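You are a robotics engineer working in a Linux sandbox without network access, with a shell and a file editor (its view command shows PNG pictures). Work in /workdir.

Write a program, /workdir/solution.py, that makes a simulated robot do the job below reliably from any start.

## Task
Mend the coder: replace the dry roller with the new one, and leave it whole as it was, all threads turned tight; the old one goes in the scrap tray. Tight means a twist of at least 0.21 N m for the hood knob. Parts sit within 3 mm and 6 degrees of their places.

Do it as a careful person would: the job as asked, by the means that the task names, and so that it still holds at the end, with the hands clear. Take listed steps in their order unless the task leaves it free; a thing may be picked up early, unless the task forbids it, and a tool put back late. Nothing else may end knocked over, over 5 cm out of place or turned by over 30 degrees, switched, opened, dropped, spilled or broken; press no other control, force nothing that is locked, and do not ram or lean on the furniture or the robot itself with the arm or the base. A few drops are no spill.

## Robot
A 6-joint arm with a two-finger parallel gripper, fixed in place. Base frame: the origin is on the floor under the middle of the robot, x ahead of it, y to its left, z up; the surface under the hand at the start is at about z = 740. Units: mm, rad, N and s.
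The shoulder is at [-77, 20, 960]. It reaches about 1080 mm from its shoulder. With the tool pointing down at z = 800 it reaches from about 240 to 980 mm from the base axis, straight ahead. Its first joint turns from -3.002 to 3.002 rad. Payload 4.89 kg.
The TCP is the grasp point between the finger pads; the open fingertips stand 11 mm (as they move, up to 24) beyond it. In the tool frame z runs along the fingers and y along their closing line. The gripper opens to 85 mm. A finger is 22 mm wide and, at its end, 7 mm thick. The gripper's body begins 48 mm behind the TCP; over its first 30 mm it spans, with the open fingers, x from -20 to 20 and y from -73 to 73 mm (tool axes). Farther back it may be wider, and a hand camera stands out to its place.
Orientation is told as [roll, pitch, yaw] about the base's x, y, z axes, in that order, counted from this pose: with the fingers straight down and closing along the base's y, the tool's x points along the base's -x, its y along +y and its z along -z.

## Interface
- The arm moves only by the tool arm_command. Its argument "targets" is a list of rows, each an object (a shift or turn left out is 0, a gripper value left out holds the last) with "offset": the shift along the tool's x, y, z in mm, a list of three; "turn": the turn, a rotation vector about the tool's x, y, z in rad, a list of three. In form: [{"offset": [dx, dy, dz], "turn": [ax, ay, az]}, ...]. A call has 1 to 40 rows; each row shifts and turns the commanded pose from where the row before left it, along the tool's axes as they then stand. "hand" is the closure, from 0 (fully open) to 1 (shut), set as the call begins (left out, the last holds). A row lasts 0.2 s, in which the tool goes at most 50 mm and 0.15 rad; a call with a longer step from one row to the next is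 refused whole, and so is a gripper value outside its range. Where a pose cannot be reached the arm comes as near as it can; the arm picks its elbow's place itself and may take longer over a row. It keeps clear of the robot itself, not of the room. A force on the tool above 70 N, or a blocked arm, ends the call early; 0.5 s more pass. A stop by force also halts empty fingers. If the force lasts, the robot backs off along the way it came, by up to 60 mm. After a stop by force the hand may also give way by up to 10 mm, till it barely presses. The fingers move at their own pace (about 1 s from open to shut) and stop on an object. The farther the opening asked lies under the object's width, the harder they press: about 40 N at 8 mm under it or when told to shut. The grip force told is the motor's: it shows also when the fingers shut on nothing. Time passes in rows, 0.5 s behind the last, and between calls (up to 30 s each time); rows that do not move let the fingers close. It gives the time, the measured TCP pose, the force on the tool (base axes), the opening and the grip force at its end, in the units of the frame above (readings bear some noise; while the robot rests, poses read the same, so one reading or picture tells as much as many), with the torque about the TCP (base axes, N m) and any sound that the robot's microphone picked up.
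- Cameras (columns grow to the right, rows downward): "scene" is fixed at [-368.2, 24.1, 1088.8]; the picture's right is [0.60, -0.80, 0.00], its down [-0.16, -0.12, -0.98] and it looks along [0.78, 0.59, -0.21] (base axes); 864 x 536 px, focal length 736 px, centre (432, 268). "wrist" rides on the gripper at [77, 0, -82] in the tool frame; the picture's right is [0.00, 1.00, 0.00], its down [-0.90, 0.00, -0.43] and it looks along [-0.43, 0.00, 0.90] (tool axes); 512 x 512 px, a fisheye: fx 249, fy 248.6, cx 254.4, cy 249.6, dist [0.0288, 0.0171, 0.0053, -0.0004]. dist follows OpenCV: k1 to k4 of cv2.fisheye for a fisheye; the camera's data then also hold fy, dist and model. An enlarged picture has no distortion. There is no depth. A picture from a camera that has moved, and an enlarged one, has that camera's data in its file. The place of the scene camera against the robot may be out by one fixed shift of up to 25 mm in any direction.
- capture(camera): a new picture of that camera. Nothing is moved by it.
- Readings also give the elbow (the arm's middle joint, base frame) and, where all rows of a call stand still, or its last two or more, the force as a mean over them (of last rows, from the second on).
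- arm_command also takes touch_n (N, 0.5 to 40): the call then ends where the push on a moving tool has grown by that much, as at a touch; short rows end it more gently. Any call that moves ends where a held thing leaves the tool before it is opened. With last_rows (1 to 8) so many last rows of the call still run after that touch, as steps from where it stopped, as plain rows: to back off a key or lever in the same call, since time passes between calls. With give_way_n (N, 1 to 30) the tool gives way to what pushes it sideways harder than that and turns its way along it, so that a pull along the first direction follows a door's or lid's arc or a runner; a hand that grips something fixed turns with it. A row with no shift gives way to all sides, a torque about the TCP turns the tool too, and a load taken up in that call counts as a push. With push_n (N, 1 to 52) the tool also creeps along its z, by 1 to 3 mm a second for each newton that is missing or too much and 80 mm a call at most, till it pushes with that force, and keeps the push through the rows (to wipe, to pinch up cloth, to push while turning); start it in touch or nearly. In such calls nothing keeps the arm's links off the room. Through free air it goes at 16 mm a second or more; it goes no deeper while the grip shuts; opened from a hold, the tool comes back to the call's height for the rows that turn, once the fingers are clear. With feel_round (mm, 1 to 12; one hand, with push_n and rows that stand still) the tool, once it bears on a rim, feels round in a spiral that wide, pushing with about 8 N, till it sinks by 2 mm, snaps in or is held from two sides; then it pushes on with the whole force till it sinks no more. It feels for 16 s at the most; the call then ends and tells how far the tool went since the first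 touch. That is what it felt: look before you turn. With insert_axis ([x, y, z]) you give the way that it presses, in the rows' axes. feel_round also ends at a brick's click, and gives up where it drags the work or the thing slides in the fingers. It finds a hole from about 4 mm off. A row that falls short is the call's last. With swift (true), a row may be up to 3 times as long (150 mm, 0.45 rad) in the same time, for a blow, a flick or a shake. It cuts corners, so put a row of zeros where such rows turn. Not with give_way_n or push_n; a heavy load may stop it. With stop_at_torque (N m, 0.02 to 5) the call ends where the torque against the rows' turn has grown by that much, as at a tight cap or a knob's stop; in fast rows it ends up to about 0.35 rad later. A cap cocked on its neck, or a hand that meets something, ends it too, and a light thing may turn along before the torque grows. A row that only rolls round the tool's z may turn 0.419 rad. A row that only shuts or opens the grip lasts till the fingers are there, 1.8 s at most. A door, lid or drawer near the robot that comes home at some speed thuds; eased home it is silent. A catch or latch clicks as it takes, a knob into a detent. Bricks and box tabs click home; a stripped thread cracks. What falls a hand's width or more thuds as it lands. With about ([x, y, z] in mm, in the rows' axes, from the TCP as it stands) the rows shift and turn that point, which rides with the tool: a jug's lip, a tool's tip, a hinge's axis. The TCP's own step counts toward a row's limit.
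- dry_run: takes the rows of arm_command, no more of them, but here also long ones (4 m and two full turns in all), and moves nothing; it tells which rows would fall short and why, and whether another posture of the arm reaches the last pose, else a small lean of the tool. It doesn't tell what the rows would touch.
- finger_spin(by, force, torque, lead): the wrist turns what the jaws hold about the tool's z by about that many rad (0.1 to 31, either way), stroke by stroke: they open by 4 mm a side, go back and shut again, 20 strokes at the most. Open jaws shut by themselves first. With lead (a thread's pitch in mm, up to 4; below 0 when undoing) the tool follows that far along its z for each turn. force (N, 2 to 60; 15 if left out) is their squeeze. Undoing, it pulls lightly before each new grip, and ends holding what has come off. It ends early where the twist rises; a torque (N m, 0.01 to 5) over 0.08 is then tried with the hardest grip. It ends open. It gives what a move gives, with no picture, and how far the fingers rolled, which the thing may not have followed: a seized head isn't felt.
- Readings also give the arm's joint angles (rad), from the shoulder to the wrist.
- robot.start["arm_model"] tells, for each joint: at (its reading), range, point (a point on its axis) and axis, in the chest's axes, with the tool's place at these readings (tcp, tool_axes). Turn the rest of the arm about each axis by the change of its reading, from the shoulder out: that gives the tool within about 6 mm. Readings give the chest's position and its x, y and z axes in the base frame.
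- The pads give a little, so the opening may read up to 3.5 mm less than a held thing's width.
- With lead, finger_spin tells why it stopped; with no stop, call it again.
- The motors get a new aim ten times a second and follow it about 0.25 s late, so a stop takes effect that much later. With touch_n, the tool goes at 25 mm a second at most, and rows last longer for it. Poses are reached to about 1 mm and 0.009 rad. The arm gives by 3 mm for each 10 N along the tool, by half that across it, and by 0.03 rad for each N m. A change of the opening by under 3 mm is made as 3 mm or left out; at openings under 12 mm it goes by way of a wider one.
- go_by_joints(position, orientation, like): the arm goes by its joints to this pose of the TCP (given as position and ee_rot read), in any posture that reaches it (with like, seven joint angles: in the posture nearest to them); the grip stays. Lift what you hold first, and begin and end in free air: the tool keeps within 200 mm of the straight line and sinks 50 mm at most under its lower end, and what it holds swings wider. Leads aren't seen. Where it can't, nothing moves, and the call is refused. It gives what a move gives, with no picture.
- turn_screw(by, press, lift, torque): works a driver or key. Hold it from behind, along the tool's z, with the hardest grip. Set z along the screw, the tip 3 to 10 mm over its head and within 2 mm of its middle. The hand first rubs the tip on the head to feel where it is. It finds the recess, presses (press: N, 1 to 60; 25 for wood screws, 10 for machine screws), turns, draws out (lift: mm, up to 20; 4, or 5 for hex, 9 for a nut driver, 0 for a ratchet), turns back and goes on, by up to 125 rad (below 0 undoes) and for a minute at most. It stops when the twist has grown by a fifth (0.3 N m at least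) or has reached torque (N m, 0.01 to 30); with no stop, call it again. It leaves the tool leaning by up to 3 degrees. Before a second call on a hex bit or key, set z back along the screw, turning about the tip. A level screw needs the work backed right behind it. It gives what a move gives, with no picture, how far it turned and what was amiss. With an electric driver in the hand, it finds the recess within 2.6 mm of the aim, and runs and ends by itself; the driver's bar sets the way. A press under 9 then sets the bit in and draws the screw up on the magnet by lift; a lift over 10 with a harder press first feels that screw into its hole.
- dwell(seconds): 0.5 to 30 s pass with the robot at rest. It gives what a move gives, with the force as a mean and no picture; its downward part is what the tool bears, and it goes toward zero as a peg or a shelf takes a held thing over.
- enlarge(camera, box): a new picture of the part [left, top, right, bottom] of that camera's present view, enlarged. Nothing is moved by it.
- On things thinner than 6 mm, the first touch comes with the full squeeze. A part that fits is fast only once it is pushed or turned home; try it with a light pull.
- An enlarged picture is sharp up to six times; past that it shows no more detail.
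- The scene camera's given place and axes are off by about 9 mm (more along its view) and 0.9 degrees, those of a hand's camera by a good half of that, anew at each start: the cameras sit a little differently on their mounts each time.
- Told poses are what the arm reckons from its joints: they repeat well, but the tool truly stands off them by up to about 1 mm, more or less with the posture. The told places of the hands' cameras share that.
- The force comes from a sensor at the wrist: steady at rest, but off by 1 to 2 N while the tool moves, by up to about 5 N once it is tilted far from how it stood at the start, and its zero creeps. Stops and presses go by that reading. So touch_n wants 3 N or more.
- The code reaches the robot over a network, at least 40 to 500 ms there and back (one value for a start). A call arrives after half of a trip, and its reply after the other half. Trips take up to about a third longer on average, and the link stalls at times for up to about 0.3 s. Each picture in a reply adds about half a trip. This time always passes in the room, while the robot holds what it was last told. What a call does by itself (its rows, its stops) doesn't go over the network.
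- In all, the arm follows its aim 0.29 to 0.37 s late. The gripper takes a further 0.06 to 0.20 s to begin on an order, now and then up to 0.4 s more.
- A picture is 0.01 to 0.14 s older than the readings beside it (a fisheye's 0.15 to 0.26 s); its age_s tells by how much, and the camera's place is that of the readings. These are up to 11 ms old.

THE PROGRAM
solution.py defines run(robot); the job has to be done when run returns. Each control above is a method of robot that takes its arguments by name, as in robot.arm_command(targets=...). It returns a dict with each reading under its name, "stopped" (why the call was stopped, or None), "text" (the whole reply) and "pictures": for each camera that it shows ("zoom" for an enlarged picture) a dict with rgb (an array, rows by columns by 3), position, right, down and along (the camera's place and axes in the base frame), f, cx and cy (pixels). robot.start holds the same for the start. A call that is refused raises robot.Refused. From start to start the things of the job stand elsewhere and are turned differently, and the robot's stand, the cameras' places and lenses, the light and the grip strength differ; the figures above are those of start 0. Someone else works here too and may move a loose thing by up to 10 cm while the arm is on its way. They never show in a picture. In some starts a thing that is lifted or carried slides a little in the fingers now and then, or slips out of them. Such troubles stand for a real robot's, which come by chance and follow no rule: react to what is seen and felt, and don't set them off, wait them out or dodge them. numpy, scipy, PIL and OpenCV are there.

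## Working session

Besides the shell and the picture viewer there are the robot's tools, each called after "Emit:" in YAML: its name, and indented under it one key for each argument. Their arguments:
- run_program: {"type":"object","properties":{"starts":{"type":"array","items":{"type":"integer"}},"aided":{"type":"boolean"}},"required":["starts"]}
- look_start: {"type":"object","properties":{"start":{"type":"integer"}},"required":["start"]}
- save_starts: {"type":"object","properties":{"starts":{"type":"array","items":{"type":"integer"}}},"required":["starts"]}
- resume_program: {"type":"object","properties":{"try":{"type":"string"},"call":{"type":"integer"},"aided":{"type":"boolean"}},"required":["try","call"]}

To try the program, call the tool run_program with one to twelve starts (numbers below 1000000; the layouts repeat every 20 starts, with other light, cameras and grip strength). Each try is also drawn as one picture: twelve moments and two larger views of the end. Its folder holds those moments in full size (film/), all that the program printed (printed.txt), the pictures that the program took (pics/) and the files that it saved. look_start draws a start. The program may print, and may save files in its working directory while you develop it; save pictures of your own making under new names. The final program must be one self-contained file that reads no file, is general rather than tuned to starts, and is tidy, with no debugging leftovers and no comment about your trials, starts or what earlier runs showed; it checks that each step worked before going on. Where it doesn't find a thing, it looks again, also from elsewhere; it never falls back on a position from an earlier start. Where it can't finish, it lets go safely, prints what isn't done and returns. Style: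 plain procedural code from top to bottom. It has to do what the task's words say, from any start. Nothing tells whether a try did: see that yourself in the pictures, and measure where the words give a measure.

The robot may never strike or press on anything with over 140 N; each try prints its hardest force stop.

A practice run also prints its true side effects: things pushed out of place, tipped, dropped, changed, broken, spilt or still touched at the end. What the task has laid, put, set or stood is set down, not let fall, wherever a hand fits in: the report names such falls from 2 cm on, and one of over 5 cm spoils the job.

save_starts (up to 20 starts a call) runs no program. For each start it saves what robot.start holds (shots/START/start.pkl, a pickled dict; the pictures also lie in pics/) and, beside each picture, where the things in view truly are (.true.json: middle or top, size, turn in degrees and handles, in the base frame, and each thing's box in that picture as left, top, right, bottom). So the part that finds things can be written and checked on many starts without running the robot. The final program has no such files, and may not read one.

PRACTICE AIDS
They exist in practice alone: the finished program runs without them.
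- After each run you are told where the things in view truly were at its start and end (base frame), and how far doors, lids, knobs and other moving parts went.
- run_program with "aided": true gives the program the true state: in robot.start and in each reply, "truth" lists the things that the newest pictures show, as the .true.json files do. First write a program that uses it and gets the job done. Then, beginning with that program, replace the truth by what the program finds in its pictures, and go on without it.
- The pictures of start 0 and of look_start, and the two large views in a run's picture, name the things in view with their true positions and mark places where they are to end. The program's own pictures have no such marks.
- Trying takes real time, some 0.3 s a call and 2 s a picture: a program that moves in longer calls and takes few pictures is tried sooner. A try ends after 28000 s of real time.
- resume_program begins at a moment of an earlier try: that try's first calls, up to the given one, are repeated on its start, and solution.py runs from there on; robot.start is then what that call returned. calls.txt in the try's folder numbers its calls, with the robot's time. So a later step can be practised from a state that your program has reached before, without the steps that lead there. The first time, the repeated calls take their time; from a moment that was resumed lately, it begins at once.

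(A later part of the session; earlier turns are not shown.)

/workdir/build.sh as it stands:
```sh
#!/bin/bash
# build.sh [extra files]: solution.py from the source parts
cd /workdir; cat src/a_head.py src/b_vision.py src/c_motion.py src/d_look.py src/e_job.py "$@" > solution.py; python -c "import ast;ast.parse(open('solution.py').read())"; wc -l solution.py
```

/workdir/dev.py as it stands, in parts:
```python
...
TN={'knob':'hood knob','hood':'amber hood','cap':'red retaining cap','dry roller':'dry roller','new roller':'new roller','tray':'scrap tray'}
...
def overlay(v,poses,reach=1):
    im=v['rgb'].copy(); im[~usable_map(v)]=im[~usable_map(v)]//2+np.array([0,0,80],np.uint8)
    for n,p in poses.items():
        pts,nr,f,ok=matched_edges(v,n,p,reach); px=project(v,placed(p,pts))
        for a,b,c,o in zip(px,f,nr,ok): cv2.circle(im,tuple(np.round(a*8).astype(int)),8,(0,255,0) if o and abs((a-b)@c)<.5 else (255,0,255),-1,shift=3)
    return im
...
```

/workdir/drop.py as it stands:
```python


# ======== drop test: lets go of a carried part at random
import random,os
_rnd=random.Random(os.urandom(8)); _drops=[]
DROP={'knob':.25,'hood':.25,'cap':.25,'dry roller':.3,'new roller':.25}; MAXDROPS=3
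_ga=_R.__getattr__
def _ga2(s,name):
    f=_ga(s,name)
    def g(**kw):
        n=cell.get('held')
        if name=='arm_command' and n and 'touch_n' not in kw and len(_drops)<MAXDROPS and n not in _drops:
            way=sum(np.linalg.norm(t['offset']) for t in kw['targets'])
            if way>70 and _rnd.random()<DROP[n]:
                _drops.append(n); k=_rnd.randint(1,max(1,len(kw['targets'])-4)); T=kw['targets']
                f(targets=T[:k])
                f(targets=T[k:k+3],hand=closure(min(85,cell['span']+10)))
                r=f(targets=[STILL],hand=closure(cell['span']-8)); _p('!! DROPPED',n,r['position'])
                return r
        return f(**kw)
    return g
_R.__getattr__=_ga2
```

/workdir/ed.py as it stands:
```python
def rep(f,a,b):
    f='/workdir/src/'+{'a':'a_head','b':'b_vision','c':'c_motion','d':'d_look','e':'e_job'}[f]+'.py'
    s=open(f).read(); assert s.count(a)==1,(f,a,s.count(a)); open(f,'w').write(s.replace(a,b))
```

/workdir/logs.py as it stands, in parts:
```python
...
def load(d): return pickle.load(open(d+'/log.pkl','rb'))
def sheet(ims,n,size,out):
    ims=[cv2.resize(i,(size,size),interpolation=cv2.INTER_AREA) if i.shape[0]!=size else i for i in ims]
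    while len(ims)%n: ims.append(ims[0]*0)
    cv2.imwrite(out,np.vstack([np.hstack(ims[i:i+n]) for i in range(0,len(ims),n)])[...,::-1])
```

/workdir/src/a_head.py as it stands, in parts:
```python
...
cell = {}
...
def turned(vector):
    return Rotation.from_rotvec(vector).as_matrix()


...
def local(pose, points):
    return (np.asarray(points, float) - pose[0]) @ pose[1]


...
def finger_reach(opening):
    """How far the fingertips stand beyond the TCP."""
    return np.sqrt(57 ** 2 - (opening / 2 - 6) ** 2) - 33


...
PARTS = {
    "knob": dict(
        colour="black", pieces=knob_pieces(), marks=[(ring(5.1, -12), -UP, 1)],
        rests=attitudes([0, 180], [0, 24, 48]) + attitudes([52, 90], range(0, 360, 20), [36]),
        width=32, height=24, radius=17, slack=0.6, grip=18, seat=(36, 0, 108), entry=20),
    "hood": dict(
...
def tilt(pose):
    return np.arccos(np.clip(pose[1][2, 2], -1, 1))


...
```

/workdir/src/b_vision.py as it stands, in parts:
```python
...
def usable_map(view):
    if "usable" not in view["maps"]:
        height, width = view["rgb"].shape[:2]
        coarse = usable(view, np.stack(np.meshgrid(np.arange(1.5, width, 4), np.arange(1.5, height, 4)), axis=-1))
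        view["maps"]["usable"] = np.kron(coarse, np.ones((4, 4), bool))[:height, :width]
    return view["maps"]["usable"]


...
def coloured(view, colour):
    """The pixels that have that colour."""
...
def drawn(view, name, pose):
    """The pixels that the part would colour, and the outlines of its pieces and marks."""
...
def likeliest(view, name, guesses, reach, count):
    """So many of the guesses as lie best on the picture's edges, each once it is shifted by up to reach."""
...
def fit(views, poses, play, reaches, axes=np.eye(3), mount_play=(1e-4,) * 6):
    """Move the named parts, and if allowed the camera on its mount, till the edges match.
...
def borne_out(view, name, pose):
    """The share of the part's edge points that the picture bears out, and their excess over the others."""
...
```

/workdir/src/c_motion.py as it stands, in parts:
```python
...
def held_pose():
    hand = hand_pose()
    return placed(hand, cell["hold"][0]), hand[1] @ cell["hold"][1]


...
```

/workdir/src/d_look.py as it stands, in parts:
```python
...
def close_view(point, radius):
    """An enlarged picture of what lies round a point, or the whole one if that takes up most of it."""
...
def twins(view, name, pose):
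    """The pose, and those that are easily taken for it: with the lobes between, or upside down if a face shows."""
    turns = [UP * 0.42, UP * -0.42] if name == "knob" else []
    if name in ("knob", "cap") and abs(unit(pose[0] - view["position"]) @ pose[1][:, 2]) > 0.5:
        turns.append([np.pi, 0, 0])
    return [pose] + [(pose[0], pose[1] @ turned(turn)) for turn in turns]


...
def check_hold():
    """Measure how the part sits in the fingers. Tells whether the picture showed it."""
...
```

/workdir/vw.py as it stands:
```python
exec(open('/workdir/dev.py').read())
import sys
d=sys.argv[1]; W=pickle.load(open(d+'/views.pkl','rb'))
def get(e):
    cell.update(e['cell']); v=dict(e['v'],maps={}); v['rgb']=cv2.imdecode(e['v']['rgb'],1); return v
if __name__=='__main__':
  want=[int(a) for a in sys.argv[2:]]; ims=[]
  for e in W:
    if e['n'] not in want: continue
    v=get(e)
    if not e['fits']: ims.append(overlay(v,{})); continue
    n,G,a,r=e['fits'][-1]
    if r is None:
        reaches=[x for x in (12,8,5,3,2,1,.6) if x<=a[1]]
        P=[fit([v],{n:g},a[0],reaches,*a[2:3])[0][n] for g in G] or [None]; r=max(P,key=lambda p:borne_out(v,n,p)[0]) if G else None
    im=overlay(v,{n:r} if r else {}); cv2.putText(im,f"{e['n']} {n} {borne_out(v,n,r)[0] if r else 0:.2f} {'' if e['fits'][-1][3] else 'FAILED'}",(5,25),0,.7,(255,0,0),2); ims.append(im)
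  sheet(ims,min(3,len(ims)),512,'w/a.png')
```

View /workdir/w/a.png

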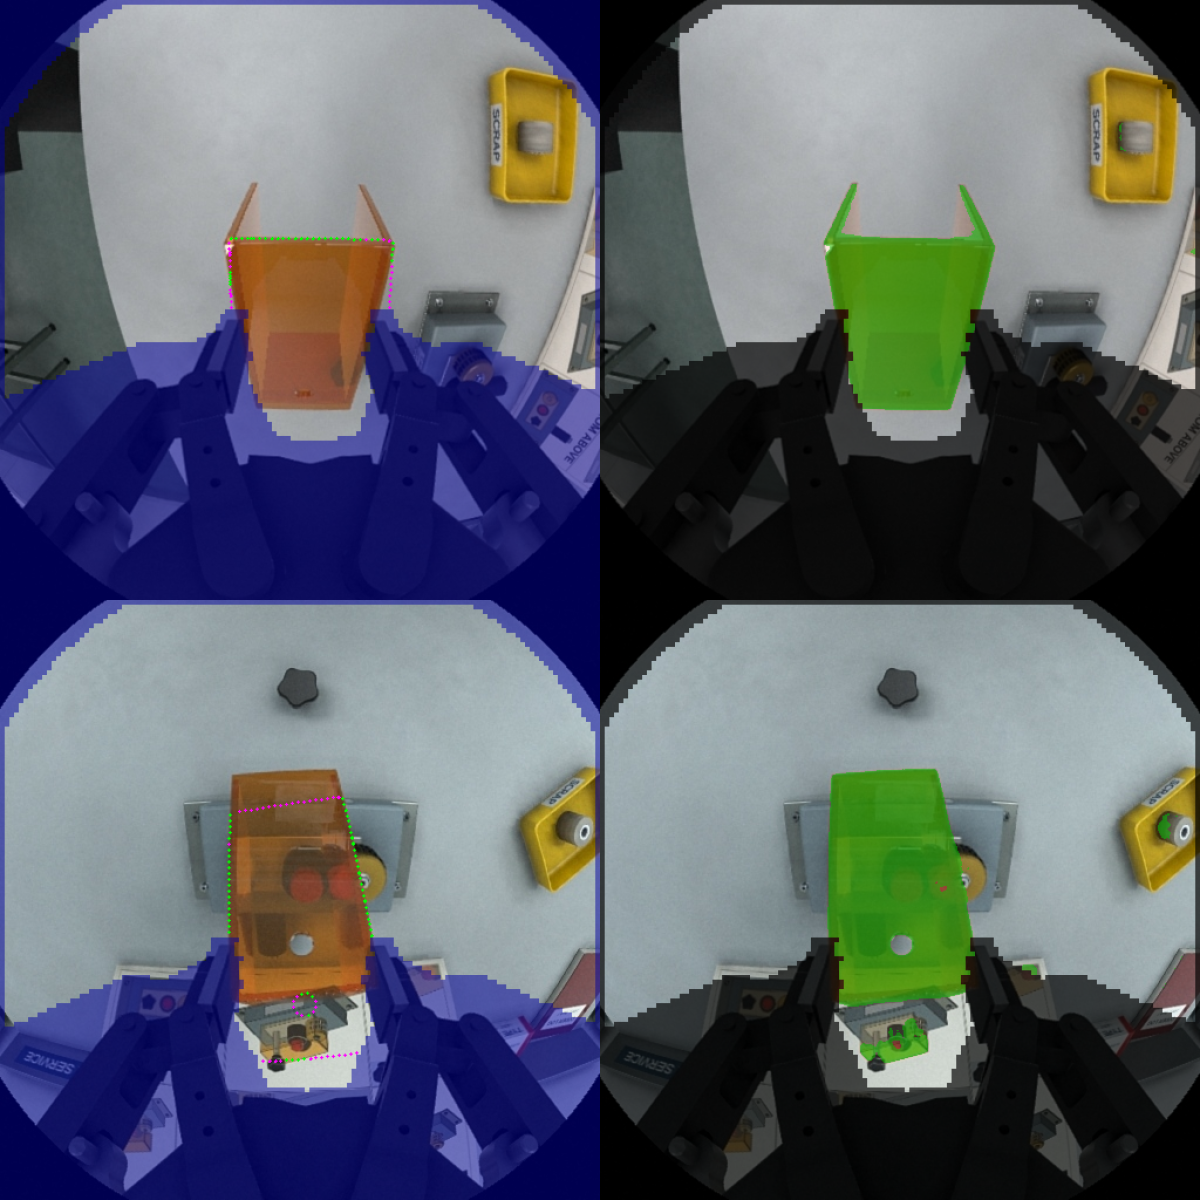

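```bash
cd /workdir; cat > t44.py <<'E'
import sys,glob,time; A=sys.argv[1:]; sys.argv=['','runs/020_start13']
exec(open('vw.py').read().split("if __name__")[0]); exec(open('src/c_motion.py').read()); exec(open('src/d_look.py').read())
ims=[]
for a in A:
    d,k=a.split(':'); e=[e for e in pickle.load(open('runs/'+d+'/views.pkl','rb')) if e['n']==int(k)][0]; v=get(e)
    n=e['cell']['held']; t=[t for t in e['truth'] if t['name']==TN[n]][0]
    tool=v['tool'][1]; axes=tool@cell['hold'][1]; c=np.array(t['centre'])
    for s in (-1,1):
        g=(c,turned(tool[:,1]*s*np.radians(t['tilt']))@axes)
        r=fit([v],{n:g},(5,1,5,.002,.1,.01),[5,3,2,1,.6],tool)[0][n]
        print(s,local(v['tool'],r[0]).round(1),np.degrees(tilt(r)),borne_out(v,n,r),borne_out(v,n,g))
        ims.append(overlay(v,{n:r}))
sheet(ims,2,600,'w/a.png')
E
python t44.py 033_start72:300 033_start72:303
```

```text
-1 [ 5.  -0.3 42.6] 14.950836162414694 (np.float64(0.08080808080808081), np.int64(-174)) (np.float64(0.05319148936170213), np.int64(-173))
1 [ 3.5 -0.6 42.2] 13.34589815054611 (np.float64(0.9099099099099099), np.int64(81)) (np.float64(0.6388888888888888), np.int64(-9))
-1 [ 2.2 -0.4 43.2] 30.13054657435464 (np.float64(0.07692307692307693), np.int64(-184)) (np.float64(0.0660377358490566), np.int64(-191))
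1 [ 3.7 -0.7 42.2] 13.414803055584803 (np.float64(0.908256880733945), np.int64(79)) (np.float64(0.0660377358490566), np.int64(-191))
```

View /workdir/w/a.png

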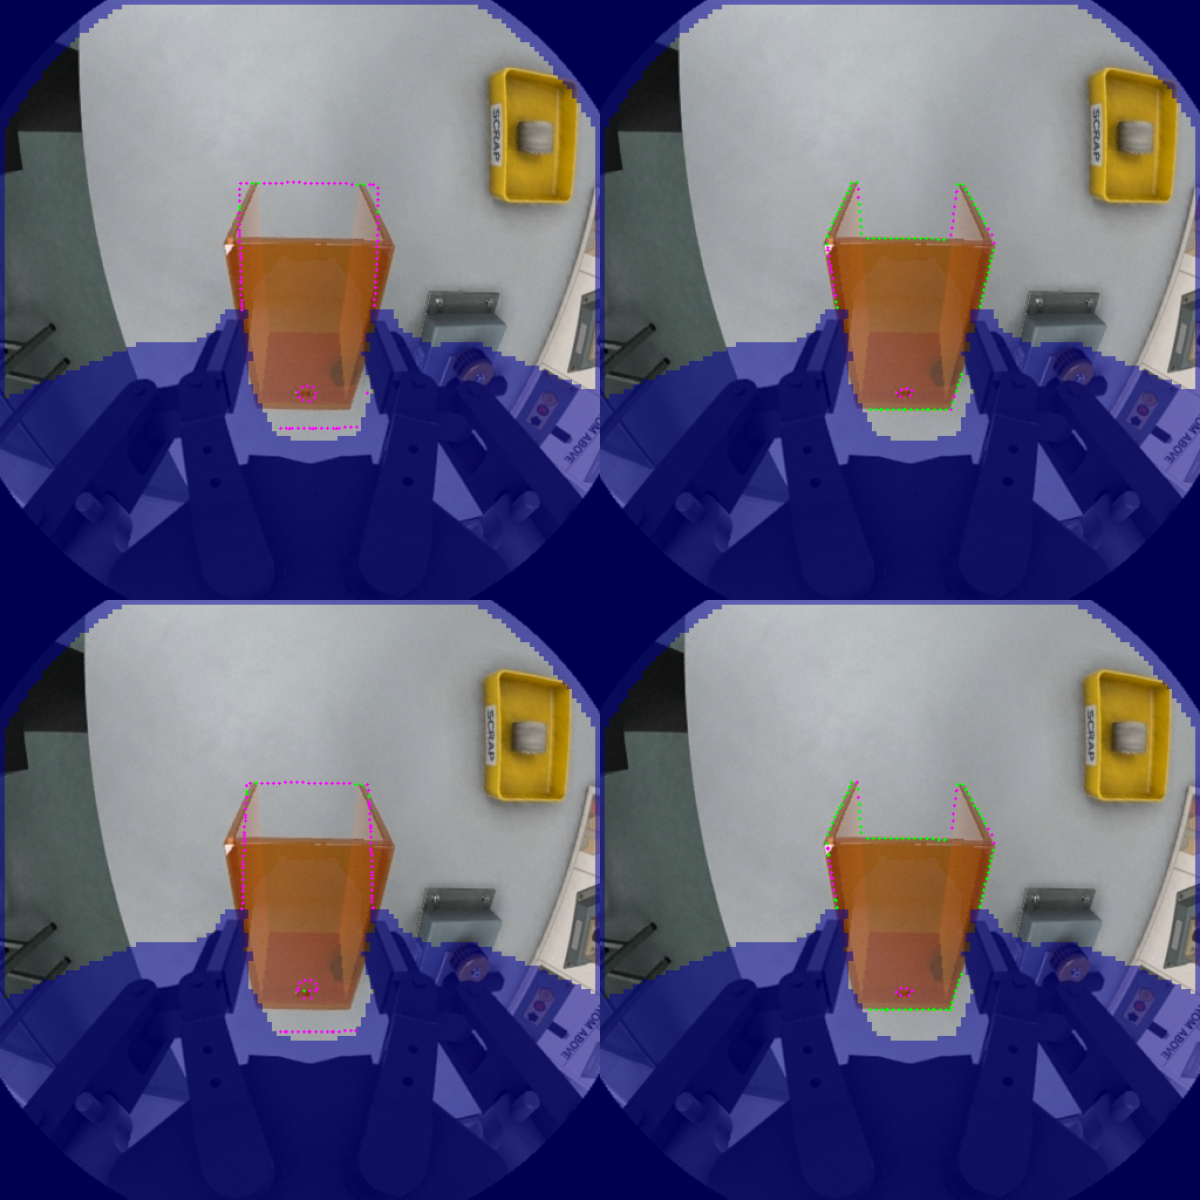

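```bash
cd /workdir; python - <<'E'
from ed import rep
rep('d','''(3, 1, 4, 0.002, 0.02, spin), 5, tool, 0.85)
    if not found:
        outward = np.arange(-10, finger_reach(cell["span"]) + PARTS[name]["height"] / 2 + 5, 4) - cell["hold"][0][2]
        slides = itertools.product(range(-10, 11, 5), outward, np.linspace(-0.45, 0.45, 7))
        guesses = [guess for x, z, swing in slides
                   for guess in twins(view, name, (middle + tool @ [x, 0, z], turned(tool[:, 1] * swing) @ axes))]
        guesses = [(middle, axes)] + likeliest(view, name, guesses, 0, 12)
''','''(3, 1, 4, 0.002, 0.02, spin), 5, tool, 0.7)
    if not found:
        guesses = [(middle, axes)]
        for z in np.arange(-10, finger_reach(cell["span"]) + PARTS[name]["height"] / 2 + 5, 4) - cell["hold"][0][2]:
            slid = [(middle + tool @ [x, 0, z], turned(tool[:, 1] * swing) @ axes)
                    for x, swing in itertools.product(range(-10, 11, 5), np.linspace(-0.45, 0.45, 7))]
            guesses += likeliest(view, name, [twin for pose in slid for twin in twins(view, name, pose)], 0, 2)
''')
rep('e','''"""Set the held part down at that height over the bench. A touch that comes too early is believed the fourth time."""''','''"""Set the held part down at that height over the bench. An early touch is believed the fourth time."""''')
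E
time python t42.py
```

```text
('cap', 'BAD', 'BAD') 26
('cap', 'BAD', 'ok') 4
('cap', 'none', 'none') 4
('cap', 'ok', 'ok') 9
('dry roller', 'BAD', 'BAD') 5
('dry roller', 'BAD', 'ok') 1
('dry roller', 'ok', 'BAD') 4
('dry roller', 'ok', 'ok') 24
('hood', 'BAD', 'BAD') 10
('hood', 'BAD', 'none') 2
('hood', 'BAD', 'ok') 33
('hood', 'none', 'BAD') 2
('hood', 'none', 'none') 3
('hood', 'none', 'ok') 1
('hood', 'ok', 'BAD') 2
('hood', 'ok', 'ok') 77
('knob', 'ok', 'BAD') 1
('knob', 'ok', 'ok') 46
('new roller', 'ok', 'ok') 5
4.8
('022_start20', 68, 'hood', 'ok', 'BAD', 1.5, [1.0, 0.0, 45.0])
('022_start20', 284, 'hood', 'BAD', 'none', 1.4, [19.0, -4.0, 56.0])
('022_start20', 292, 'hood', 'none', 'none', 1.5, [18.0, -3.0, 56.0])
('022_start20', 294, 'hood', 'none', 'none', 1.6, [19.0, -3.0, 56.0])
('022_start33', 227, 'hood', 'ok', 'BAD', 1.5, [-1.0, -1.0, 25.0])
('030_start82', 189, 'dry roller', 'BAD', 'BAD', 0.9, [-1.0, 0.0, 20.0])
('030_start84', 168, 'dry roller', 'ok', 'BAD', 0.9, [-0.0, 1.0, 18.0])
('030_start87', 158, 'dry roller', 'ok', 'BAD', 0.9, [-1.0, 0.0, 19.0])
('030_start89', 189, 'dry roller', 'BAD', 'BAD', 0.9, [-0.0, -0.0, 18.0])
('030_start91', 198, 'dry roller', 'BAD', 'BAD', 0.9, [1.0, -1.0, 19.0])
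('030_start92', 200, 'dry roller', 'BAD', 'BAD', 0.9, [-1.0, 1.0, 20.0])
('031_start94', 170, 'dry roller', 'BAD', 'BAD', 0.9, [1.0, 0.0, 18.0])
('031_start94', 273, 'cap', 'BAD', 'BAD', 0.0, [2.0, -0.0, 24.0])
('031_start94', 289, 'cap', 'BAD', 'BAD', 0.0, [3.0, 0.0, 24.0])
('031_start94', 291, 'cap', 'BAD', 'BAD', 0.0, [2.0, 1.0, 24.0])
('031_start94', 293, 'cap', 'BAD', 'BAD', 0.0, [2.0, 0.0, 24.0])
('031_start94', 316, 'cap', 'BAD', 'BAD', 0.0, [2.0, -0.0, 23.0])
('031_start94', 321, 'cap', 'BAD', 'BAD', 0.0, [2.0, 0.0, 23.0])
('031_start94', 323, 'cap', 'BAD', 'BAD', 0.0, [1.0, -0.0, 23.0])
('031_start94', 346, 'cap', 'BAD', 'BAD', 0.0, [2.0, 1.0, 25.0])
('031_start94', 349, 'cap', 'BAD', 'BAD', 0.0, [2.0, 0.0, 25.0])
('031_start94', 351, 'cap', 'BAD', 'BAD', 0.0, [2.0, 1.0, 25.0])
('031_start94', 353, 'cap', 'BAD', 'BAD', 0.0, [2.0, 1.0, 25.0])
('031_start94', 381, 'cap', 'BAD', 'BAD', 0.0, [1.0, -0.0, 24.0])
('031_start94', 406, 'cap', 'BAD', 'BAD', 0.0, [2.0, 0.0, 24.0])
('031_start94', 435, 'cap', 'BAD', 'BAD', 0.8, [0.0, 1.0, 24.0])
('031_start94', 436, 'cap', 'BAD', 'BAD', 0.0, [0.0, 1.0, 24.0])
('031_start94', 439, 'cap', 'BAD', 'BAD', 0.0, [0.0, 0.0, 24.0])
('031_start94', 441, 'cap', 'BAD', 'BAD', 0.0, [0.0, 1.0, 24.0])
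('031_start94', 443, 'cap', 'BAD', 'BAD', 0.0, [1.0, 1.0, 24.0])
('031_start94', 451, 'cap', 'BAD', 'BAD', 0.0, [-0.0, 1.0, 24.0])
('031_start94', 466, 'cap', 'BAD', 'BAD', 0.0, [-1.0, 1.0, 24.0])
('031_start94', 471, 'cap', 'BAD', 'BAD', 0.0, [-0.0, -0.0, 24.0])
('031_start94', 473, 'cap', 'BAD', 'BAD', 0.0, [-0.0, -0.0, 25.0])
('031_start94', 481, 'cap', 'BAD', 'BAD', 0.0, [0.0, -0.0, 24.0])
('031_start94', 484, 'cap', 'BAD', 'BAD', 0.0, [-1.0, -0.0, 24.0])
('031_start94', 486, 'cap', 'BAD', 'BAD', 0.0, [-0.0, 0.0, 24.0])
('031_start94', 488, 'cap', 'BAD', 'BAD', 0.0, [-0.0, 0.0, 24.0])
('031_start95', 255, 'cap', 'none', 'none', 1.0, [-33.0, -3.0, 130.0])
('031_start95', 258, 'cap', 'none', 'none', 1.0, [-143.0, 74.0, 96.0])
('031_start95', 260, 'cap', 'none', 'none', 1.0, [-103.0, 74.0, -28.0])
('031_start95', 262, 'cap', 'none', 'none', 1.0, [-95.0, 74.0, -55.0])
('032_start96', 164, 'dry roller', 'ok', 'BAD', 0.9, [0.0, 1.0, 17.0])
('032_start97', 478, 'hood', 'BAD', 'BAD', 0.0, [-1.0, 0.0, 14.0])
('033_start72', 355, 'hood', 'BAD', 'BAD', 0.0, [3.0, 0.0, 43.0])
('033_start72', 373, 'hood', 'BAD', 'BAD', 0.0, [2.0, -0.0, 44.0])
('033_start72', 420, 'hood', 'BAD', 'BAD', 1.3, [6.0, -0.0, 50.0])
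('033_start72', 423, 'hood', 'BAD', 'BAD', 1.3, [5.0, -0.0, 50.0])
('033_start72', 425, 'hood', 'BAD', 'BAD', 1.3, [5.0, 0.0, 49.0])
('033_start72', 462, 'hood', 'BAD', 'BAD', 1.3, [5.0, -0.0, 53.0])
('033_start72', 464, 'hood', 'BAD', 'BAD', 1.3, [4.0, -0.0, 53.0])
('033_start72', 472, 'hood', 'BAD', 'BAD', 1.3, [5.0, 0.0, 53.0])
('033_start72', 475, 'hood', 'none', 'BAD', 1.3, [4.0, -0.0, 53.0])
('033_start72', 477, 'hood', 'BAD', 'none', 1.3, [4.0, 0.0, 53.0])
('033_start72', 485, 'hood', 'none', 'BAD', 1.3, [5.0, -0.0, 53.0])
('033_start72', 488, 'hood', 'BAD', 'BAD', 1.3, [4.0, 0.0, 53.0])
('033_start75', 331, 'knob', 'ok', 'BAD', 4.8, [-2.0, 1.0, 17.0])
('033_start94', 188, 'dry roller', 'ok', 'BAD', 0.8, [1.0, 1.0, 17.0])
('033_start99', 295, 'hood', 'none', 'none', 1.5, [0.0, 0.0, 19.0])
real	1m25.712s
user	2m7.501s
sys	0m2.718s
```

```bash
cd /workdir; cat > t45.py <<'E'
import sys,glob,time; A=sys.argv[1:]; sys.argv=['','runs/020_start13']
exec(open('vw.py').read().split("if __name__")[0]); exec(open('src/c_motion.py').read()); exec(open('src/d_look.py').read())
ims=[]
for a in A:
    d,k=a.split(':'); e=[e for e in pickle.load(open('runs/'+d+'/views.pkl','rb')) if e['n']==int(k)][0]; v=get(e)
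    n=e['cell']['held']; t=[t for t in e['truth'] if t['name']==TN[n]][0]
    hand_pose=lambda: v['tool']; close_view=lambda *a: v; cell['span']=v['opening']
    h0=cell['hold'][0].round(1); ok=check_hold(); p=held_pose(); r=e['fits'][-1][3]
    print(a,n,'from',h0,'true',local(v['tool'],t['centre']).round(1),t['tilt'],'| new',ok,cell['hold'][0].round(1),round(np.degrees(tilt(p))),borne_out(v,n,p),'| old',r and (local(v['tool'],r[0]).round(1),round(np.degrees(tilt(r))),borne_out(v,n,r)))
    ims.append(overlay(v,{n:p}))
sheet(ims,3,480,'w/a.png')
E
python t45.py 022_start20:68 022_start33:227 033_start75:331 030_start84:168 032_start97:478 033_start99:295
```

```text
022_start20:68 hood from [ 0.8 -0.  24.9] true [ 1.2  0.2 44.6] 0 | new True [-7.2 -0.2 24.7] 23 (np.float64(0.7066666666666667), np.int64(9)) | old (array([ 0.8, -0.5, 44.2]), 1, (np.float64(0.7909090909090909), np.int64(41)))
022_start33:227 hood from [-0.5  0.4 23.8] true [-1.3 -0.6 24.6] 1 | new True [-4.1 -0.  15.9] 9 (np.float64(0.75), np.int64(21)) | old (array([ 0.5, -0.1, 24.1]), 1, (np.float64(0.7168141592920354), np.int64(17)))
033_start75:331 knob from [-1.3 -0.1 15.4] true [-2.1  0.7 16.7] 92 | new True [5.1 0.1 5.5] 84 (np.float64(0.6785714285714286), np.int64(3)) | old (array([-2.6, -0.1, 18.2]), 90, (np.float64(0.7021276595744681), np.int64(10)))
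030_start84:168 dry roller from [-0.6  0.1 16.9] true [-0.1  0.7 17.6] 0 | new True [ 3.7  0.1 13.5] 3 (np.float64(0.6827586206896552), np.int64(7)) | old (array([-0.7, -0. , 17.4]), 2, (np.float64(0.6792452830188679), np.int64(6)))
032_start97:478 hood from [-2.1  0.1  8.2] true [-1.3  0.2 13.9] 6 | new True [-2.  -0.2  8.8] 1 (np.float64(0.6989247311827957), np.int64(9)) | old (array([-1.7, -0.1,  8.9]), 1, (np.float64(0.7096774193548387), np.int64(12)))
033_start99:295 hood from [-0.4  0.1 12.9] true [ 0.   0.1 19.3] 3 | new False [-0.4  0.1 12.9] 0 (np.float64(0.13861386138613863), np.int64(-160)) | old None
```

View /workdir/w/a.png

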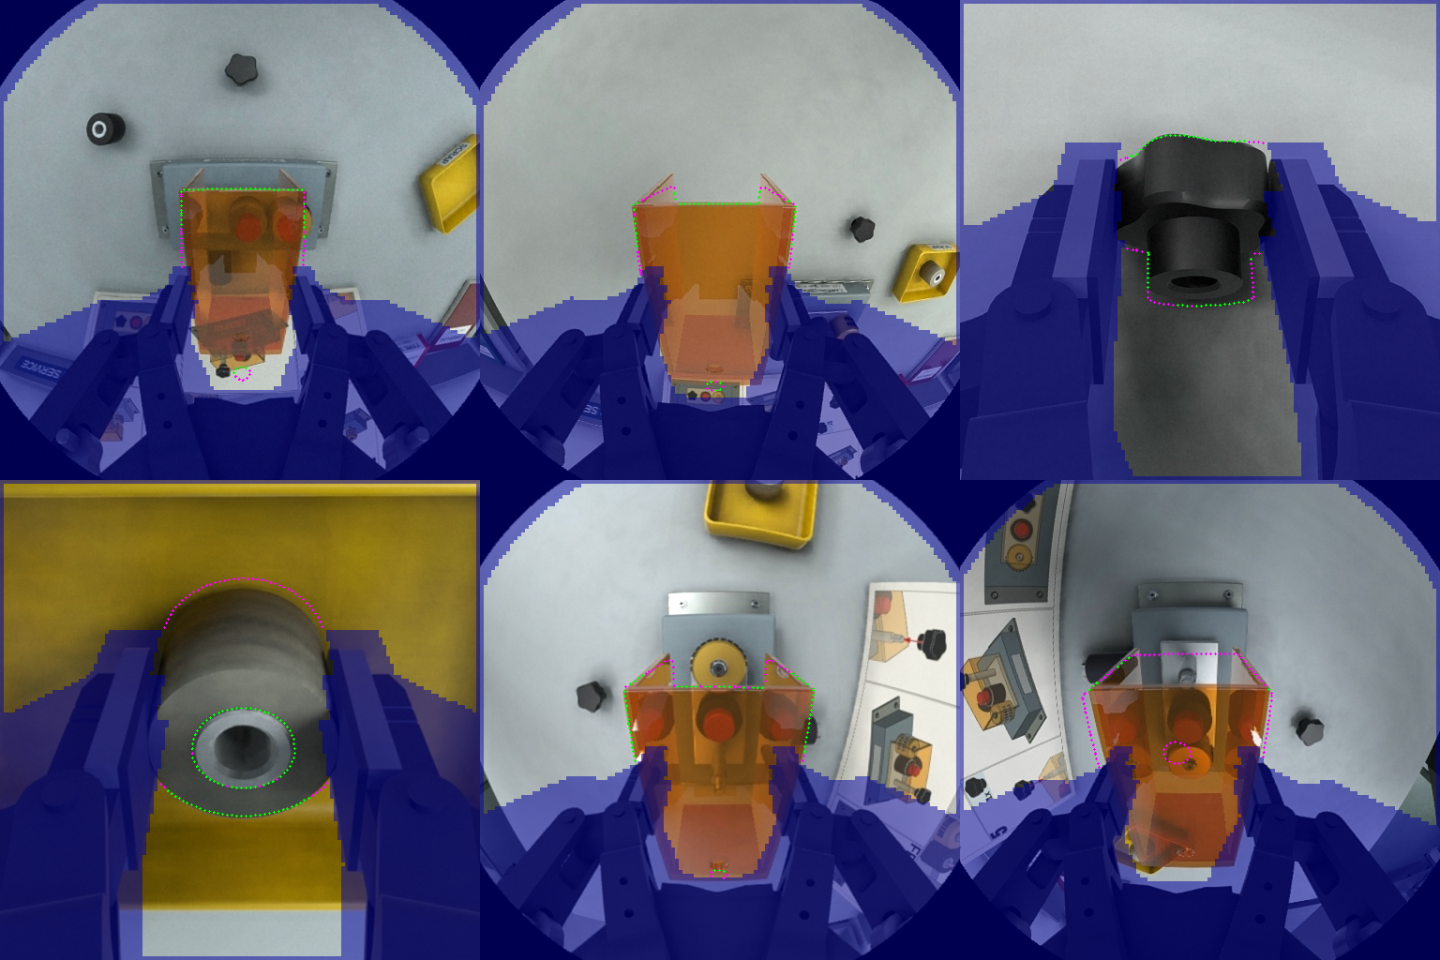

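```bash
cd /workdir; cat > t46.py <<'E'
import sys,glob,time; A=sys.argv[1:]; sys.argv=['','runs/020_start13']
exec(open('vw.py').read().split("if __name__")[0]); exec(open('src/c_motion.py').read()); exec(open('src/d_look.py').read())
_bf=best_fit
def best_fit(view,name,guesses,play,reach,axes,least):
    if len(guesses)>5:
        for g in guesses:
            p=fit([view],{name:g},play,[5,3,2,1,.6],axes)[0][name]
            x=((drawn(view,name,p)[0]>0)!=coloured(view,'amber'))&usable_map(view)
            print('   ',local(view['tool'],g[0]).round(),round(np.degrees(tilt(g))),'->',local(view['tool'],p[0]).round(1),round(np.degrees(tilt(p))),np.round(borne_out(view,name,p),2),x.sum())
    return _bf(view,name,guesses,play,reach,axes,least)
for a in A:
    d,k=a.split(':'); e=[e for e in pickle.load(open('runs/'+d+'/views.pkl','rb')) if e['n']==int(k)][0]; v=get(e)
    n=e['cell']['held']; t=[t for t in e['truth'] if t['name']==TN[n]][0]
    hand_pose=lambda: v['tool']; close_view=lambda *a: v; cell['span']=v['opening']
    print(a,'true',local(v['tool'],t['centre']).round(1),t['tilt']); check_hold()
E
python t46.py 022_start20:68 022_start33:227
```

```text
022_start20:68 true [ 1.2  0.2 44.6] 0
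    [ 1. -0. 25.] 0 -> [ 0.3 -0.4 32.6] 1 [   0.21 -153.  ] 3902
    [  6.  -0. -10.] 17 -> [  4.6  -0.  -10.3] 17 [   0.29 -103.  ] 11007
    [  1.  -0. -10.] 26 -> [  0.7  -0.  -10. ] 26 [   0.28 -101.  ] 8596
    [ 6. -0. -6.] 9 -> [ 4.7 -0.  -6.3] 15 [   0.3 -104. ] 10274
    [ 6. -0. -6.] 17 -> [ 3.9 -0.  -6.5] 16 [   0.29 -103.  ] 9901
    [ 6. -0. -2.] 9 -> [ 7.1 -0.  -1.8] 9 [   0.23 -119.  ] 10970
    [ 1. -0. -2.] 17 -> [ 1.8 -0.  -1.8] 18 [  0.31 -92.  ] 8170
    [-4. -0.  2.] 26 -> [-5.7  0.6  7.3] 34 [  0.52 -32.  ] 4320
    [ 6. -0.  2.] 9 -> [ 5.2 -0.1  1.9] 10 [   0.23 -117.  ] 9215
    [-4. -0.  6.] 26 -> [-5.8  0.7  9.5] 31 [  0.57 -20.  ] 4270
    [ 1. -0.  6.] 26 -> [-5.8  0.5  9.7] 31 [  0.56 -23.  ] 4235
    [-4. -0. 10.] 26 -> [-5.9  0.6 12.3] 29 [  0.55 -26.  ] 4102
    [-9. -0. 10.] 26 -> [-6.7 -0.  13.6] 31 [  0.53 -29.  ] 3729
    [-4. -0. 14.] 26 -> [-6.9 -0.1 16.4] 29 [  0.55 -25.  ] 3538
    [-9. -0. 14.] 26 -> [-7.  -0.1 16.4] 29 [  0.57 -21.  ] 3538
    [-4. -0. 18.] 26 -> [-7.4 -0.1 19.8] 27 [  0.6 -15. ] 3385
    [-9. -0. 18.] 26 -> [-7.1  0.1 19.1] 27 [  0.57 -21.  ] 3432
    [-9. -0. 22.] 26 -> [-7.2 -0.2 24.7] 23 [0.69 6.  ] 3354
    [-4. -0. 22.] 26 -> [-7.1 -0.2 24.8] 23 [0.68 4.  ] 3365
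    [-9. -0. 26.] 26 -> [-7.3 -0.1 24.9] 23 [0.68 3.  ] 3349
    [-4. -0. 26.] 17 -> [-6.   0.  28.5] 18 [ 0.63 -8.  ] 3524
    [-9. -0. 30.] 26 -> [-7.4 -0.1 25.3] 23 [ 0.65 -3.  ] 3369
    [-4. -0. 30.] 17 -> [-5.4 -0.1 31.7] 15 [  0.56 -29.  ] 3181
    [ 1. -0. 34.] 0 -> [-1.4 -0.1 40.4] 5 [  0.58 -29.  ] 1469
    [ 1. -0. 34.] 9 -> [-2.1 -0.1 39.1] 7 [  0.59 -23.  ] 1561
    [ 1. -0. 38.] 0 -> [-1.1  0.1 41.1] 5 [  0.62 -15.  ] 1471
    [-4. -0. 38.] 9 -> [-2.2 -0.1 39.1] 7 [  0.6 -22. ] 1568
    [-4. -0. 42.] 9 -> [-1.6 -0.2 40.5] 5 [  0.61 -20.  ] 1454
    [-9. -0. 42.] 17 -> [-3.8 -0.4 40.9] 9 [  0.52 -44.  ] 1631
    [-9. -0. 46.] 17 -> [-10.7  -0.2  49.5] 17 [   0.32 -106.  ] 2680
    [-9. -0. 46.] 9 -> [-2.5 -0.5 41.1] 7 [  0.53 -41.  ] 1464
    [-9. -0. 50.] 17 -> [-10.2  -0.2  51.1] 15 [   0.36 -100.  ] 2649
    [-9. -0. 50.] 9 -> [-9.7 -0.2 51. ] 14 [  0.37 -97.  ] 2599
    [-9. -0. 54.] 9 -> [-8.3 -0.2 55.1] 10 [   0.21 -167.  ] 3221
    [-4. -0. 54.] 9 -> [-7.1  0.1 53.7] 9 [   0.27 -131.  ] 3006
022_start33:227 true [-1.3 -0.6 24.6] 1
    [-0.  0. 24.] 0 -> [ 0.3 -0.2 23.9] 0 [0.68 5.  ] 1500
    [ -5.   0. -10.] 26 -> [-8.1  0.1 -6.7] 30 [  0.5 -38. ] 2801
    [ -0.   0. -10.] 17 -> [ -1.8   0.3 -10.5] 19 [  0.31 -98.  ] 6140
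    [-5.  0. -6.] 26 -> [-8.1  0.  -4.2] 28 [  0.51 -34.  ] 2720
    [-10.   0.  -6.] 26 -> [-8.8  0.2 -3.4] 29 [  0.48 -42.  ] 2559
    [-10.   0.  -2.] 26 -> [-8.8  0.1 -1. ] 27 [  0.52 -31.  ] 2506
    [-5.  0. -2.] 26 -> [-8.5  0.1 -1.3] 27 [  0.49 -39.  ] 2552
    [-10.   0.   2.] 26 -> [-9.3 -0.1  2. ] 26 [  0.54 -27.  ] 2446
    [-5.  0.  2.] 17 -> [-7.5  0.   6.1] 19 [  0.58 -18.  ] 2348
    [-5.  0.  6.] 17 -> [-7.5 -0.   7.3] 19 [  0.56 -23.  ] 2316
    [-10.   0.   6.] 26 -> [-9.5  0.1  4.7] 24 [  0.55 -23.  ] 2484
    [-10.   0.  10.] 17 -> [-8.2  0.1  9.7] 18 [  0.58 -17.  ] 2358
    [-5.  0. 10.] 17 -> [-7.9 -0.1  9. ] 18 [  0.61 -11.  ] 2315
    [-0.  0. 14.] 9 -> [-4.1 -0.  15.9] 9 [ 0.76 25.  ] 1778
    [-10.   0.  14.] 17 -> [-6.4  0.2 13.6] 13 [  0.56 -25.  ] 2120
    [-10.   0.  18.] 17 -> [-5.3 -0.  16.2] 10 [0.68 4.  ] 1905
    [-0.  0. 18.] 0 -> [ 0.3 -0.2 23.9] 0 [0.69 7.  ] 1498
    [-0.  0. 22.] 0 -> [ 0.3 -0.2 23.9] 0 [0.69 8.  ] 1504
    [-5.  0. 22.] 8 -> [-1.1 -0.2 24.3] 1 [0.7 9. ] 1661
    [-0.  0. 26.] 0 -> [ 0.3 -0.2 23.9] 0 [0.69 8.  ] 1510
    [ 5.  0. 26.] 8 -> [ 3.6 -0.2 27.1] 5 [  0.48 -68.  ] 3408
    [-0.  0. 30.] 0 -> [ 0.3 -0.2 23.9] 0 [0.69 7.  ] 1512
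    [-5.  0. 30.] 0 -> [ 0.3 -0.2 24. ] 0 [ 0.7 10. ] 1498
    [-0.  0. 34.] 0 -> [ 0.7  0.9 30.4] 3 [   0.34 -119.  ] 3602
    [ 5.  0. 34.] 8 -> [ 6.1 -0.  29.6] 9 [  0.44 -84.  ] 4936
    [-0.  0. 38.] 8 -> [ 2.5  1.1 34. ] 6 [   0.31 -134.  ] 5152
    [ 5.  0. 38.] 8 -> [ 4.8  1.  35.2] 9 [   0.25 -165.  ] 6161
    [-0.  0. 42.] 8 -> [ 0.1  0.5 40.6] 6 [   0.19 -179.  ] 6584
    [10.  0. 42.] 17 -> [10.2  0.6 39.4] 16 [   0.2 -184. ] 8899
    [-0.  0. 46.] 8 -> [-1.1  0.5 46.3] 7 [   0.17 -179.  ] 8055
    [10.  0. 46.] 17 -> [10.5  0.5 42.7] 17 [   0.16 -201.  ] 9820
    [ 5.  0. 50.] 17 -> [ 4.8  0.2 48.3] 14 [   0.19 -191.  ] 9800
    [-0.  0. 50.] 8 -> [-0.9  0.6 48.1] 8 [   0.19 -175.  ] 8648
    [-0.  0. 54.] 8 -> [-0.5 -0.1 49.6] 9 [   0.18 -176.  ] 9151
    [ 5.  0. 54.] 17 -> [ 5.1  0.4 54.5] 16 [   0.13 -222.  ] 11538
```

```bash
cd /workdir; python - <<'E'
from ed import rep
rep('d','''        guesses = [(middle, axes)]
        for z in np.arange(-10, finger_reach(cell["span"]) + PARTS[name]["height"] / 2 + 5, 4) - cell["hold"][0][2]:
            slid = [(middle + tool @ [x, 0, z], turned(tool[:, 1] * swing) @ axes)
                    for x, swing in itertools.product(range(-10, 11, 5), np.linspace(-0.45, 0.45, 7))]
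            guesses += likeliest(view, name, [twin for pose in slid for twin in twins(view, name, pose)], 0, 2)
''','''        sideways = np.linspace(-1, 1, 7) * max(9, part["radius"] / 4)
        outward = np.arange(-10, finger_reach(cell["span"]) + part["height"] / 2 + 8, 3) - cell["hold"][0][2]
        slid = [(middle + tool @ [x, 0, z], turned(tool[:, 1] * swing) @ axes)
                for x, z, swing in itertools.product(sideways, outward, np.linspace(-0.75, 0.75, 11))]
        slid.sort(key=lambda pose: np.sum(covered(view, name, pose) != coloured(view, part["colour"])))
        guesses = [twin for pose in [(middle, axes)] + slid[:12] for twin in twins(view, name, pose)]
''')
rep('d','''    view = close_view(middle, PARTS[name]["radius"] + 25)
    spin = 0.2 if name == "knob" else 0.01
''','''    part, spin = PARTS[name], 0.2 if name == "knob" else 0.01
    view = close_view(middle, part["radius"] + 25)
''')
rep('b','''def edge_points(view, name, pose):''','''def covered(view, name, pose):
    """The pixels in which the part would show."""
    return (drawn(view, name, pose)[0] > 0) & usable_map(view)


def edge_points(view, name, pose):''')
rep('b','''    inside = (drawn(view, name, pose)[0] > 0) & usable_map(view)
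''','''    inside = covered(view, name, pose)
''')
E
time python t42.py | grep -v 031_start9
```

```text
('cap', 'BAD', 'BAD') 25
('cap', 'BAD', 'ok') 5
('cap', 'none', 'none') 4
('cap', 'ok', 'ok') 9
('dry roller', 'BAD', 'BAD') 5
('dry roller', 'BAD', 'ok') 1
('dry roller', 'ok', 'BAD') 4
('dry roller', 'ok', 'ok') 24
('hood', 'BAD', 'BAD') 3
('hood', 'BAD', 'none') 1
('hood', 'BAD', 'ok') 41
('hood', 'none', 'BAD') 2
('hood', 'none', 'none') 1
('hood', 'none', 'ok') 3
('hood', 'ok', 'BAD') 1
('hood', 'ok', 'none') 1
('hood', 'ok', 'ok') 77
('knob', 'ok', 'ok') 47
('new roller', 'ok', 'ok') 5
3.2
('022_start20', 284, 'hood', 'BAD', 'none', 0.8, [19.0, -4.0, 56.0])
('022_start20', 292, 'hood', 'none', 'BAD', 0.9, [18.0, -3.0, 56.0])
('022_start20', 294, 'hood', 'none', 'BAD', 0.9, [19.0, -3.0, 56.0])
('022_start33', 227, 'hood', 'ok', 'BAD', 1.3, [-1.0, -1.0, 25.0])
('030_start82', 189, 'dry roller', 'BAD', 'BAD', 0.7, [-1.0, 0.0, 20.0])
('030_start84', 168, 'dry roller', 'ok', 'BAD', 0.9, [-0.0, 1.0, 18.0])
('030_start87', 158, 'dry roller', 'ok', 'BAD', 0.8, [-1.0, 0.0, 19.0])
('030_start89', 189, 'dry roller', 'BAD', 'BAD', 1.0, [-0.0, -0.0, 18.0])
('030_start91', 198, 'dry roller', 'BAD', 'BAD', 0.7, [1.0, -1.0, 19.0])
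('030_start92', 200, 'dry roller', 'BAD', 'BAD', 0.9, [-1.0, 1.0, 20.0])
('032_start96', 164, 'dry roller', 'ok', 'BAD', 0.6, [0.0, 1.0, 17.0])
('032_start97', 478, 'hood', 'BAD', 'BAD', 0.0, [-1.0, 0.0, 14.0])
('033_start72', 355, 'hood', 'BAD', 'BAD', 0.0, [3.0, 0.0, 43.0])
('033_start72', 373, 'hood', 'BAD', 'BAD', 0.0, [2.0, -0.0, 44.0])
('033_start94', 188, 'dry roller', 'ok', 'BAD', 0.6, [1.0, 1.0, 17.0])
('033_start99', 295, 'hood', 'none', 'none', 0.8, [0.0, 0.0, 19.0])
('033_start99', 301, 'hood', 'ok', 'none', 0.9, [1.0, 0.0, 20.0])
real	1m5.454s
user	1m41.801s
sys	0m1.557s
```

```bash
cd /workdir; awk 'length>120{print FILENAME": "FNR}' src/*.py; sed -n '/^def check_hold/,/^def bench_room/p' src/d_look.py; ./build.sh harness.py drop.py
```

```text
def check_hold():
    """Measure how the part sits in the fingers. Tells whether the picture showed it."""
    name, (middle, axes), tool = cell["held"], held_pose(), hand_pose()[1]
    part, spin = PARTS[name], 0.2 if name == "knob" else 0.01
    view = close_view(middle, part["radius"] + 25)
    found = best_fit(view, name, twins(view, name, (middle, axes)), (3, 1, 4, 0.002, 0.02, spin), 5, tool, 0.7)
    if not found:
        sideways = np.linspace(-1, 1, 7) * max(9, part["radius"] / 4)
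        outward = np.arange(-10, finger_reach(cell["span"]) + part["height"] / 2 + 8, 3) - cell["hold"][0][2]
        slid = [(middle + tool @ [x, 0, z], turned(tool[:, 1] * swing) @ axes)
                for x, z, swing in itertools.product(sideways, outward, np.linspace(-0.75, 0.75, 11))]
        slid.sort(key=lambda pose: np.sum(covered(view, name, pose) != coloured(view, part["colour"])))
        guesses = [twin for pose in [(middle, axes)] + slid[:12] for twin in twins(view, name, pose)]
        found = best_fit(view, name, guesses, (5, 1, 5, 0.002, 0.1, spin), 5, tool, 0.6)
    if found:
        hold(name, found)
    return bool(found)


def bench_room(name=None, pose=None):
1350 solution.py
```

Emit:
run_program:
  starts: [47,72]
  aided: true

```text
start 47: the program ran to its end; ended at 1475 s after 1027 calls; force stops 0; side effects: dry roller on the floor; coder knob on the floor; dry roller was dropped, not set down; picture: runs/034_start47/film.png
truly, at the start (base frame, mm): new roller middle [740.0, 121.0, 756.0], turned 134.0 degrees; amber hood middle [781.0, 238.0, 806.0], turned -45.0 degrees; hood knob middle [806.0, 212.0, 848.0], turned -45.0 degrees; scrap tray top [559.0, 389.0, 744.0], turned -80.0 degrees; scrap tray middle [559.0, 389.0, 755.0], turned -80.0 degrees
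truly, at the end (base frame, mm): new roller middle [740.0, 121.0, 756.0], turned 134.0 degrees; amber hood middle [584.0, 157.0, 770.0], turned -45.0 degrees; red retaining cap middle [779.0, 13.0, 747.0], turned -30.0 degrees; scrap tray top [559.0, 389.0, 744.0], turned -80.0 degrees; scrap tray middle [559.0, 389.0, 755.0], turned -80.0 degrees; type set carton middle [771.0, 721.0, 760.0], turned -41.0 degrees; coder log book middle [594.0, 792.0, 748.0], turned -51.0 degrees; leaflet middle [935.0, 380.0, 873.0], turned -51.0 degrees
Trying again: the knob slipped out of the fingers.
Trying again: the knob is nowhere to be seen.
Trying again: the knob is nowhere to be seen.
Trying again: the hood slipped out of the fingers.
Trying again: the dry roller slipped out of the fingers.
Trying again: the dry roller is nowhere to be seen.
Trying again: the dry roller is nowhere to be seen.
Trying again: the dry roller is nowhere to be seen.
Trying again: the dry roller is nowhere to be seen.
Trying again: the dry roller is nowhere to be seen.
Trying again: the dry roller is nowhere to be seen.
Trying again: the dry roller is nowhere to be seen.
Trying again: the dry roller is nowhere to be seen.
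Trying again: the dry roller is nowhere to be seen.
Trying again: the dry roller is nowhere to be seen.
Trying again: the dry roller is nowhere to be seen.
Trying again: the dry roller is nowhere to be seen.
Trying again: the dry roller is nowhere to be seen.
Not done: put the dry roller into the scrap tray; put the new roller on; press the cap on; put the hood on; screw the knob tight.

start 72: the program ran to its end; ended at 932 s after 418 calls; force stops 0; side effects: none; picture: runs/034_start72/film.png
truly, at the start (base frame, mm): new roller middle [258.0, 737.0, 756.0], turned -81.0 degrees; amber hood middle [434.0, 670.0, 806.0], turned 0.0 degrees; hood knob middle [470.0, 670.0, 848.0], turned 0.0 degrees; scrap tray top [139.0, 712.0, 744.0], turned 7.0 degrees
truly, at the end (base frame, mm): amber hood middle [434.0, 670.0, 806.0], turned 0.0 degrees; hood knob middle [470.0, 670.0, 848.0], turned 34.0 degrees; dry roller middle [139.0, 711.0, 760.0], turned -80.0 degrees; scrap tray top [139.0, 712.0, 744.0], turned 7.0 degrees; leaflet middle [379.0, 938.0, 873.0], turned 1.0 degrees; scrap tray middle [139.0, 712.0, 755.0], turned 7.0 degrees
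Trying again: the cap slipped out of the fingers.
Trying again: the dry roller slipped out of the fingers.
Trying again: the new roller slipped out of the fingers.
Trying again: the new roller needs a new grip.
Trying again: the cap does not lie as it did.
Trying again: the cap needs a new grip.
The coder is mended.
```

```bash
cd /workdir; grep -n "DROPPED\|^!!\|^locate\|^take\|^park\|coder \[" runs/034_start47/log.txt | cut -c1-160 | head -50
```

```text
29:   coder [781.  238.  739.6][-44.8   0.    0. ] [ 2.58 -1.17 -9.15 -0.   -0.01 -0.  ]
30:take_off knob
31:locate knob
35:take knob [806.7 213.2 847.6][ 8.8 -0.   0. ]
55:park
63:!! DROPPED knob [683.6, 186.5, 924.5]
64:!! lower_onto the knob slipped out of the fingers
65:!! park the knob slipped out of the fingers
66:!! take_off the knob slipped out of the fingers
67:take_off knob
68:locate knob
237:!! locate the knob is nowhere to be seen
238:!! take_off the knob is nowhere to be seen
239:take_off knob
240:locate knob
389:!! locate the knob is nowhere to be seen
390:!! take_off the knob is nowhere to be seen
391:take_off knob
392:locate knob
455:take_off hood
456:locate hood
460:take hood [781.4 238.4 805.7][-44.9  -0.   -0. ]
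478:!! DROPPED hood [780.7, 237.7, 929.9]
479:!! take the hood slipped out of the fingers
480:!! take_off the hood slipped out of the fingers
481:take_off hood
482:locate hood
502:take hood [780.2 238.3 807.3][-44.7  -0.3   0.1]
519:park
538:take_off cap
539:locate cap
543:take cap [777.2 242.7 821.7][-45.6   0.   -0. ]
559:park
579:locate tray
590:locate dry roller
594:take dry roller [776.9 242.9 797.6][-44.3   0.    0. ]
610:locate tray
614:!! DROPPED dry roller [650.5, 328.0, 924.3]
615:!! locate the dry roller slipped out of the fingers
616:!! scrap the dry roller slipped out of the fingers
618:locate tray
622:locate dry roller
714:!! locate the dry roller is nowhere to be seen
715:!! scrap the dry roller is nowhere to be seen
717:locate tray
721:locate dry roller
819:!! locate the dry roller is nowhere to be seen
820:!! scrap the dry roller is nowhere to be seen
822:locate tray
826:locate dry roller
```

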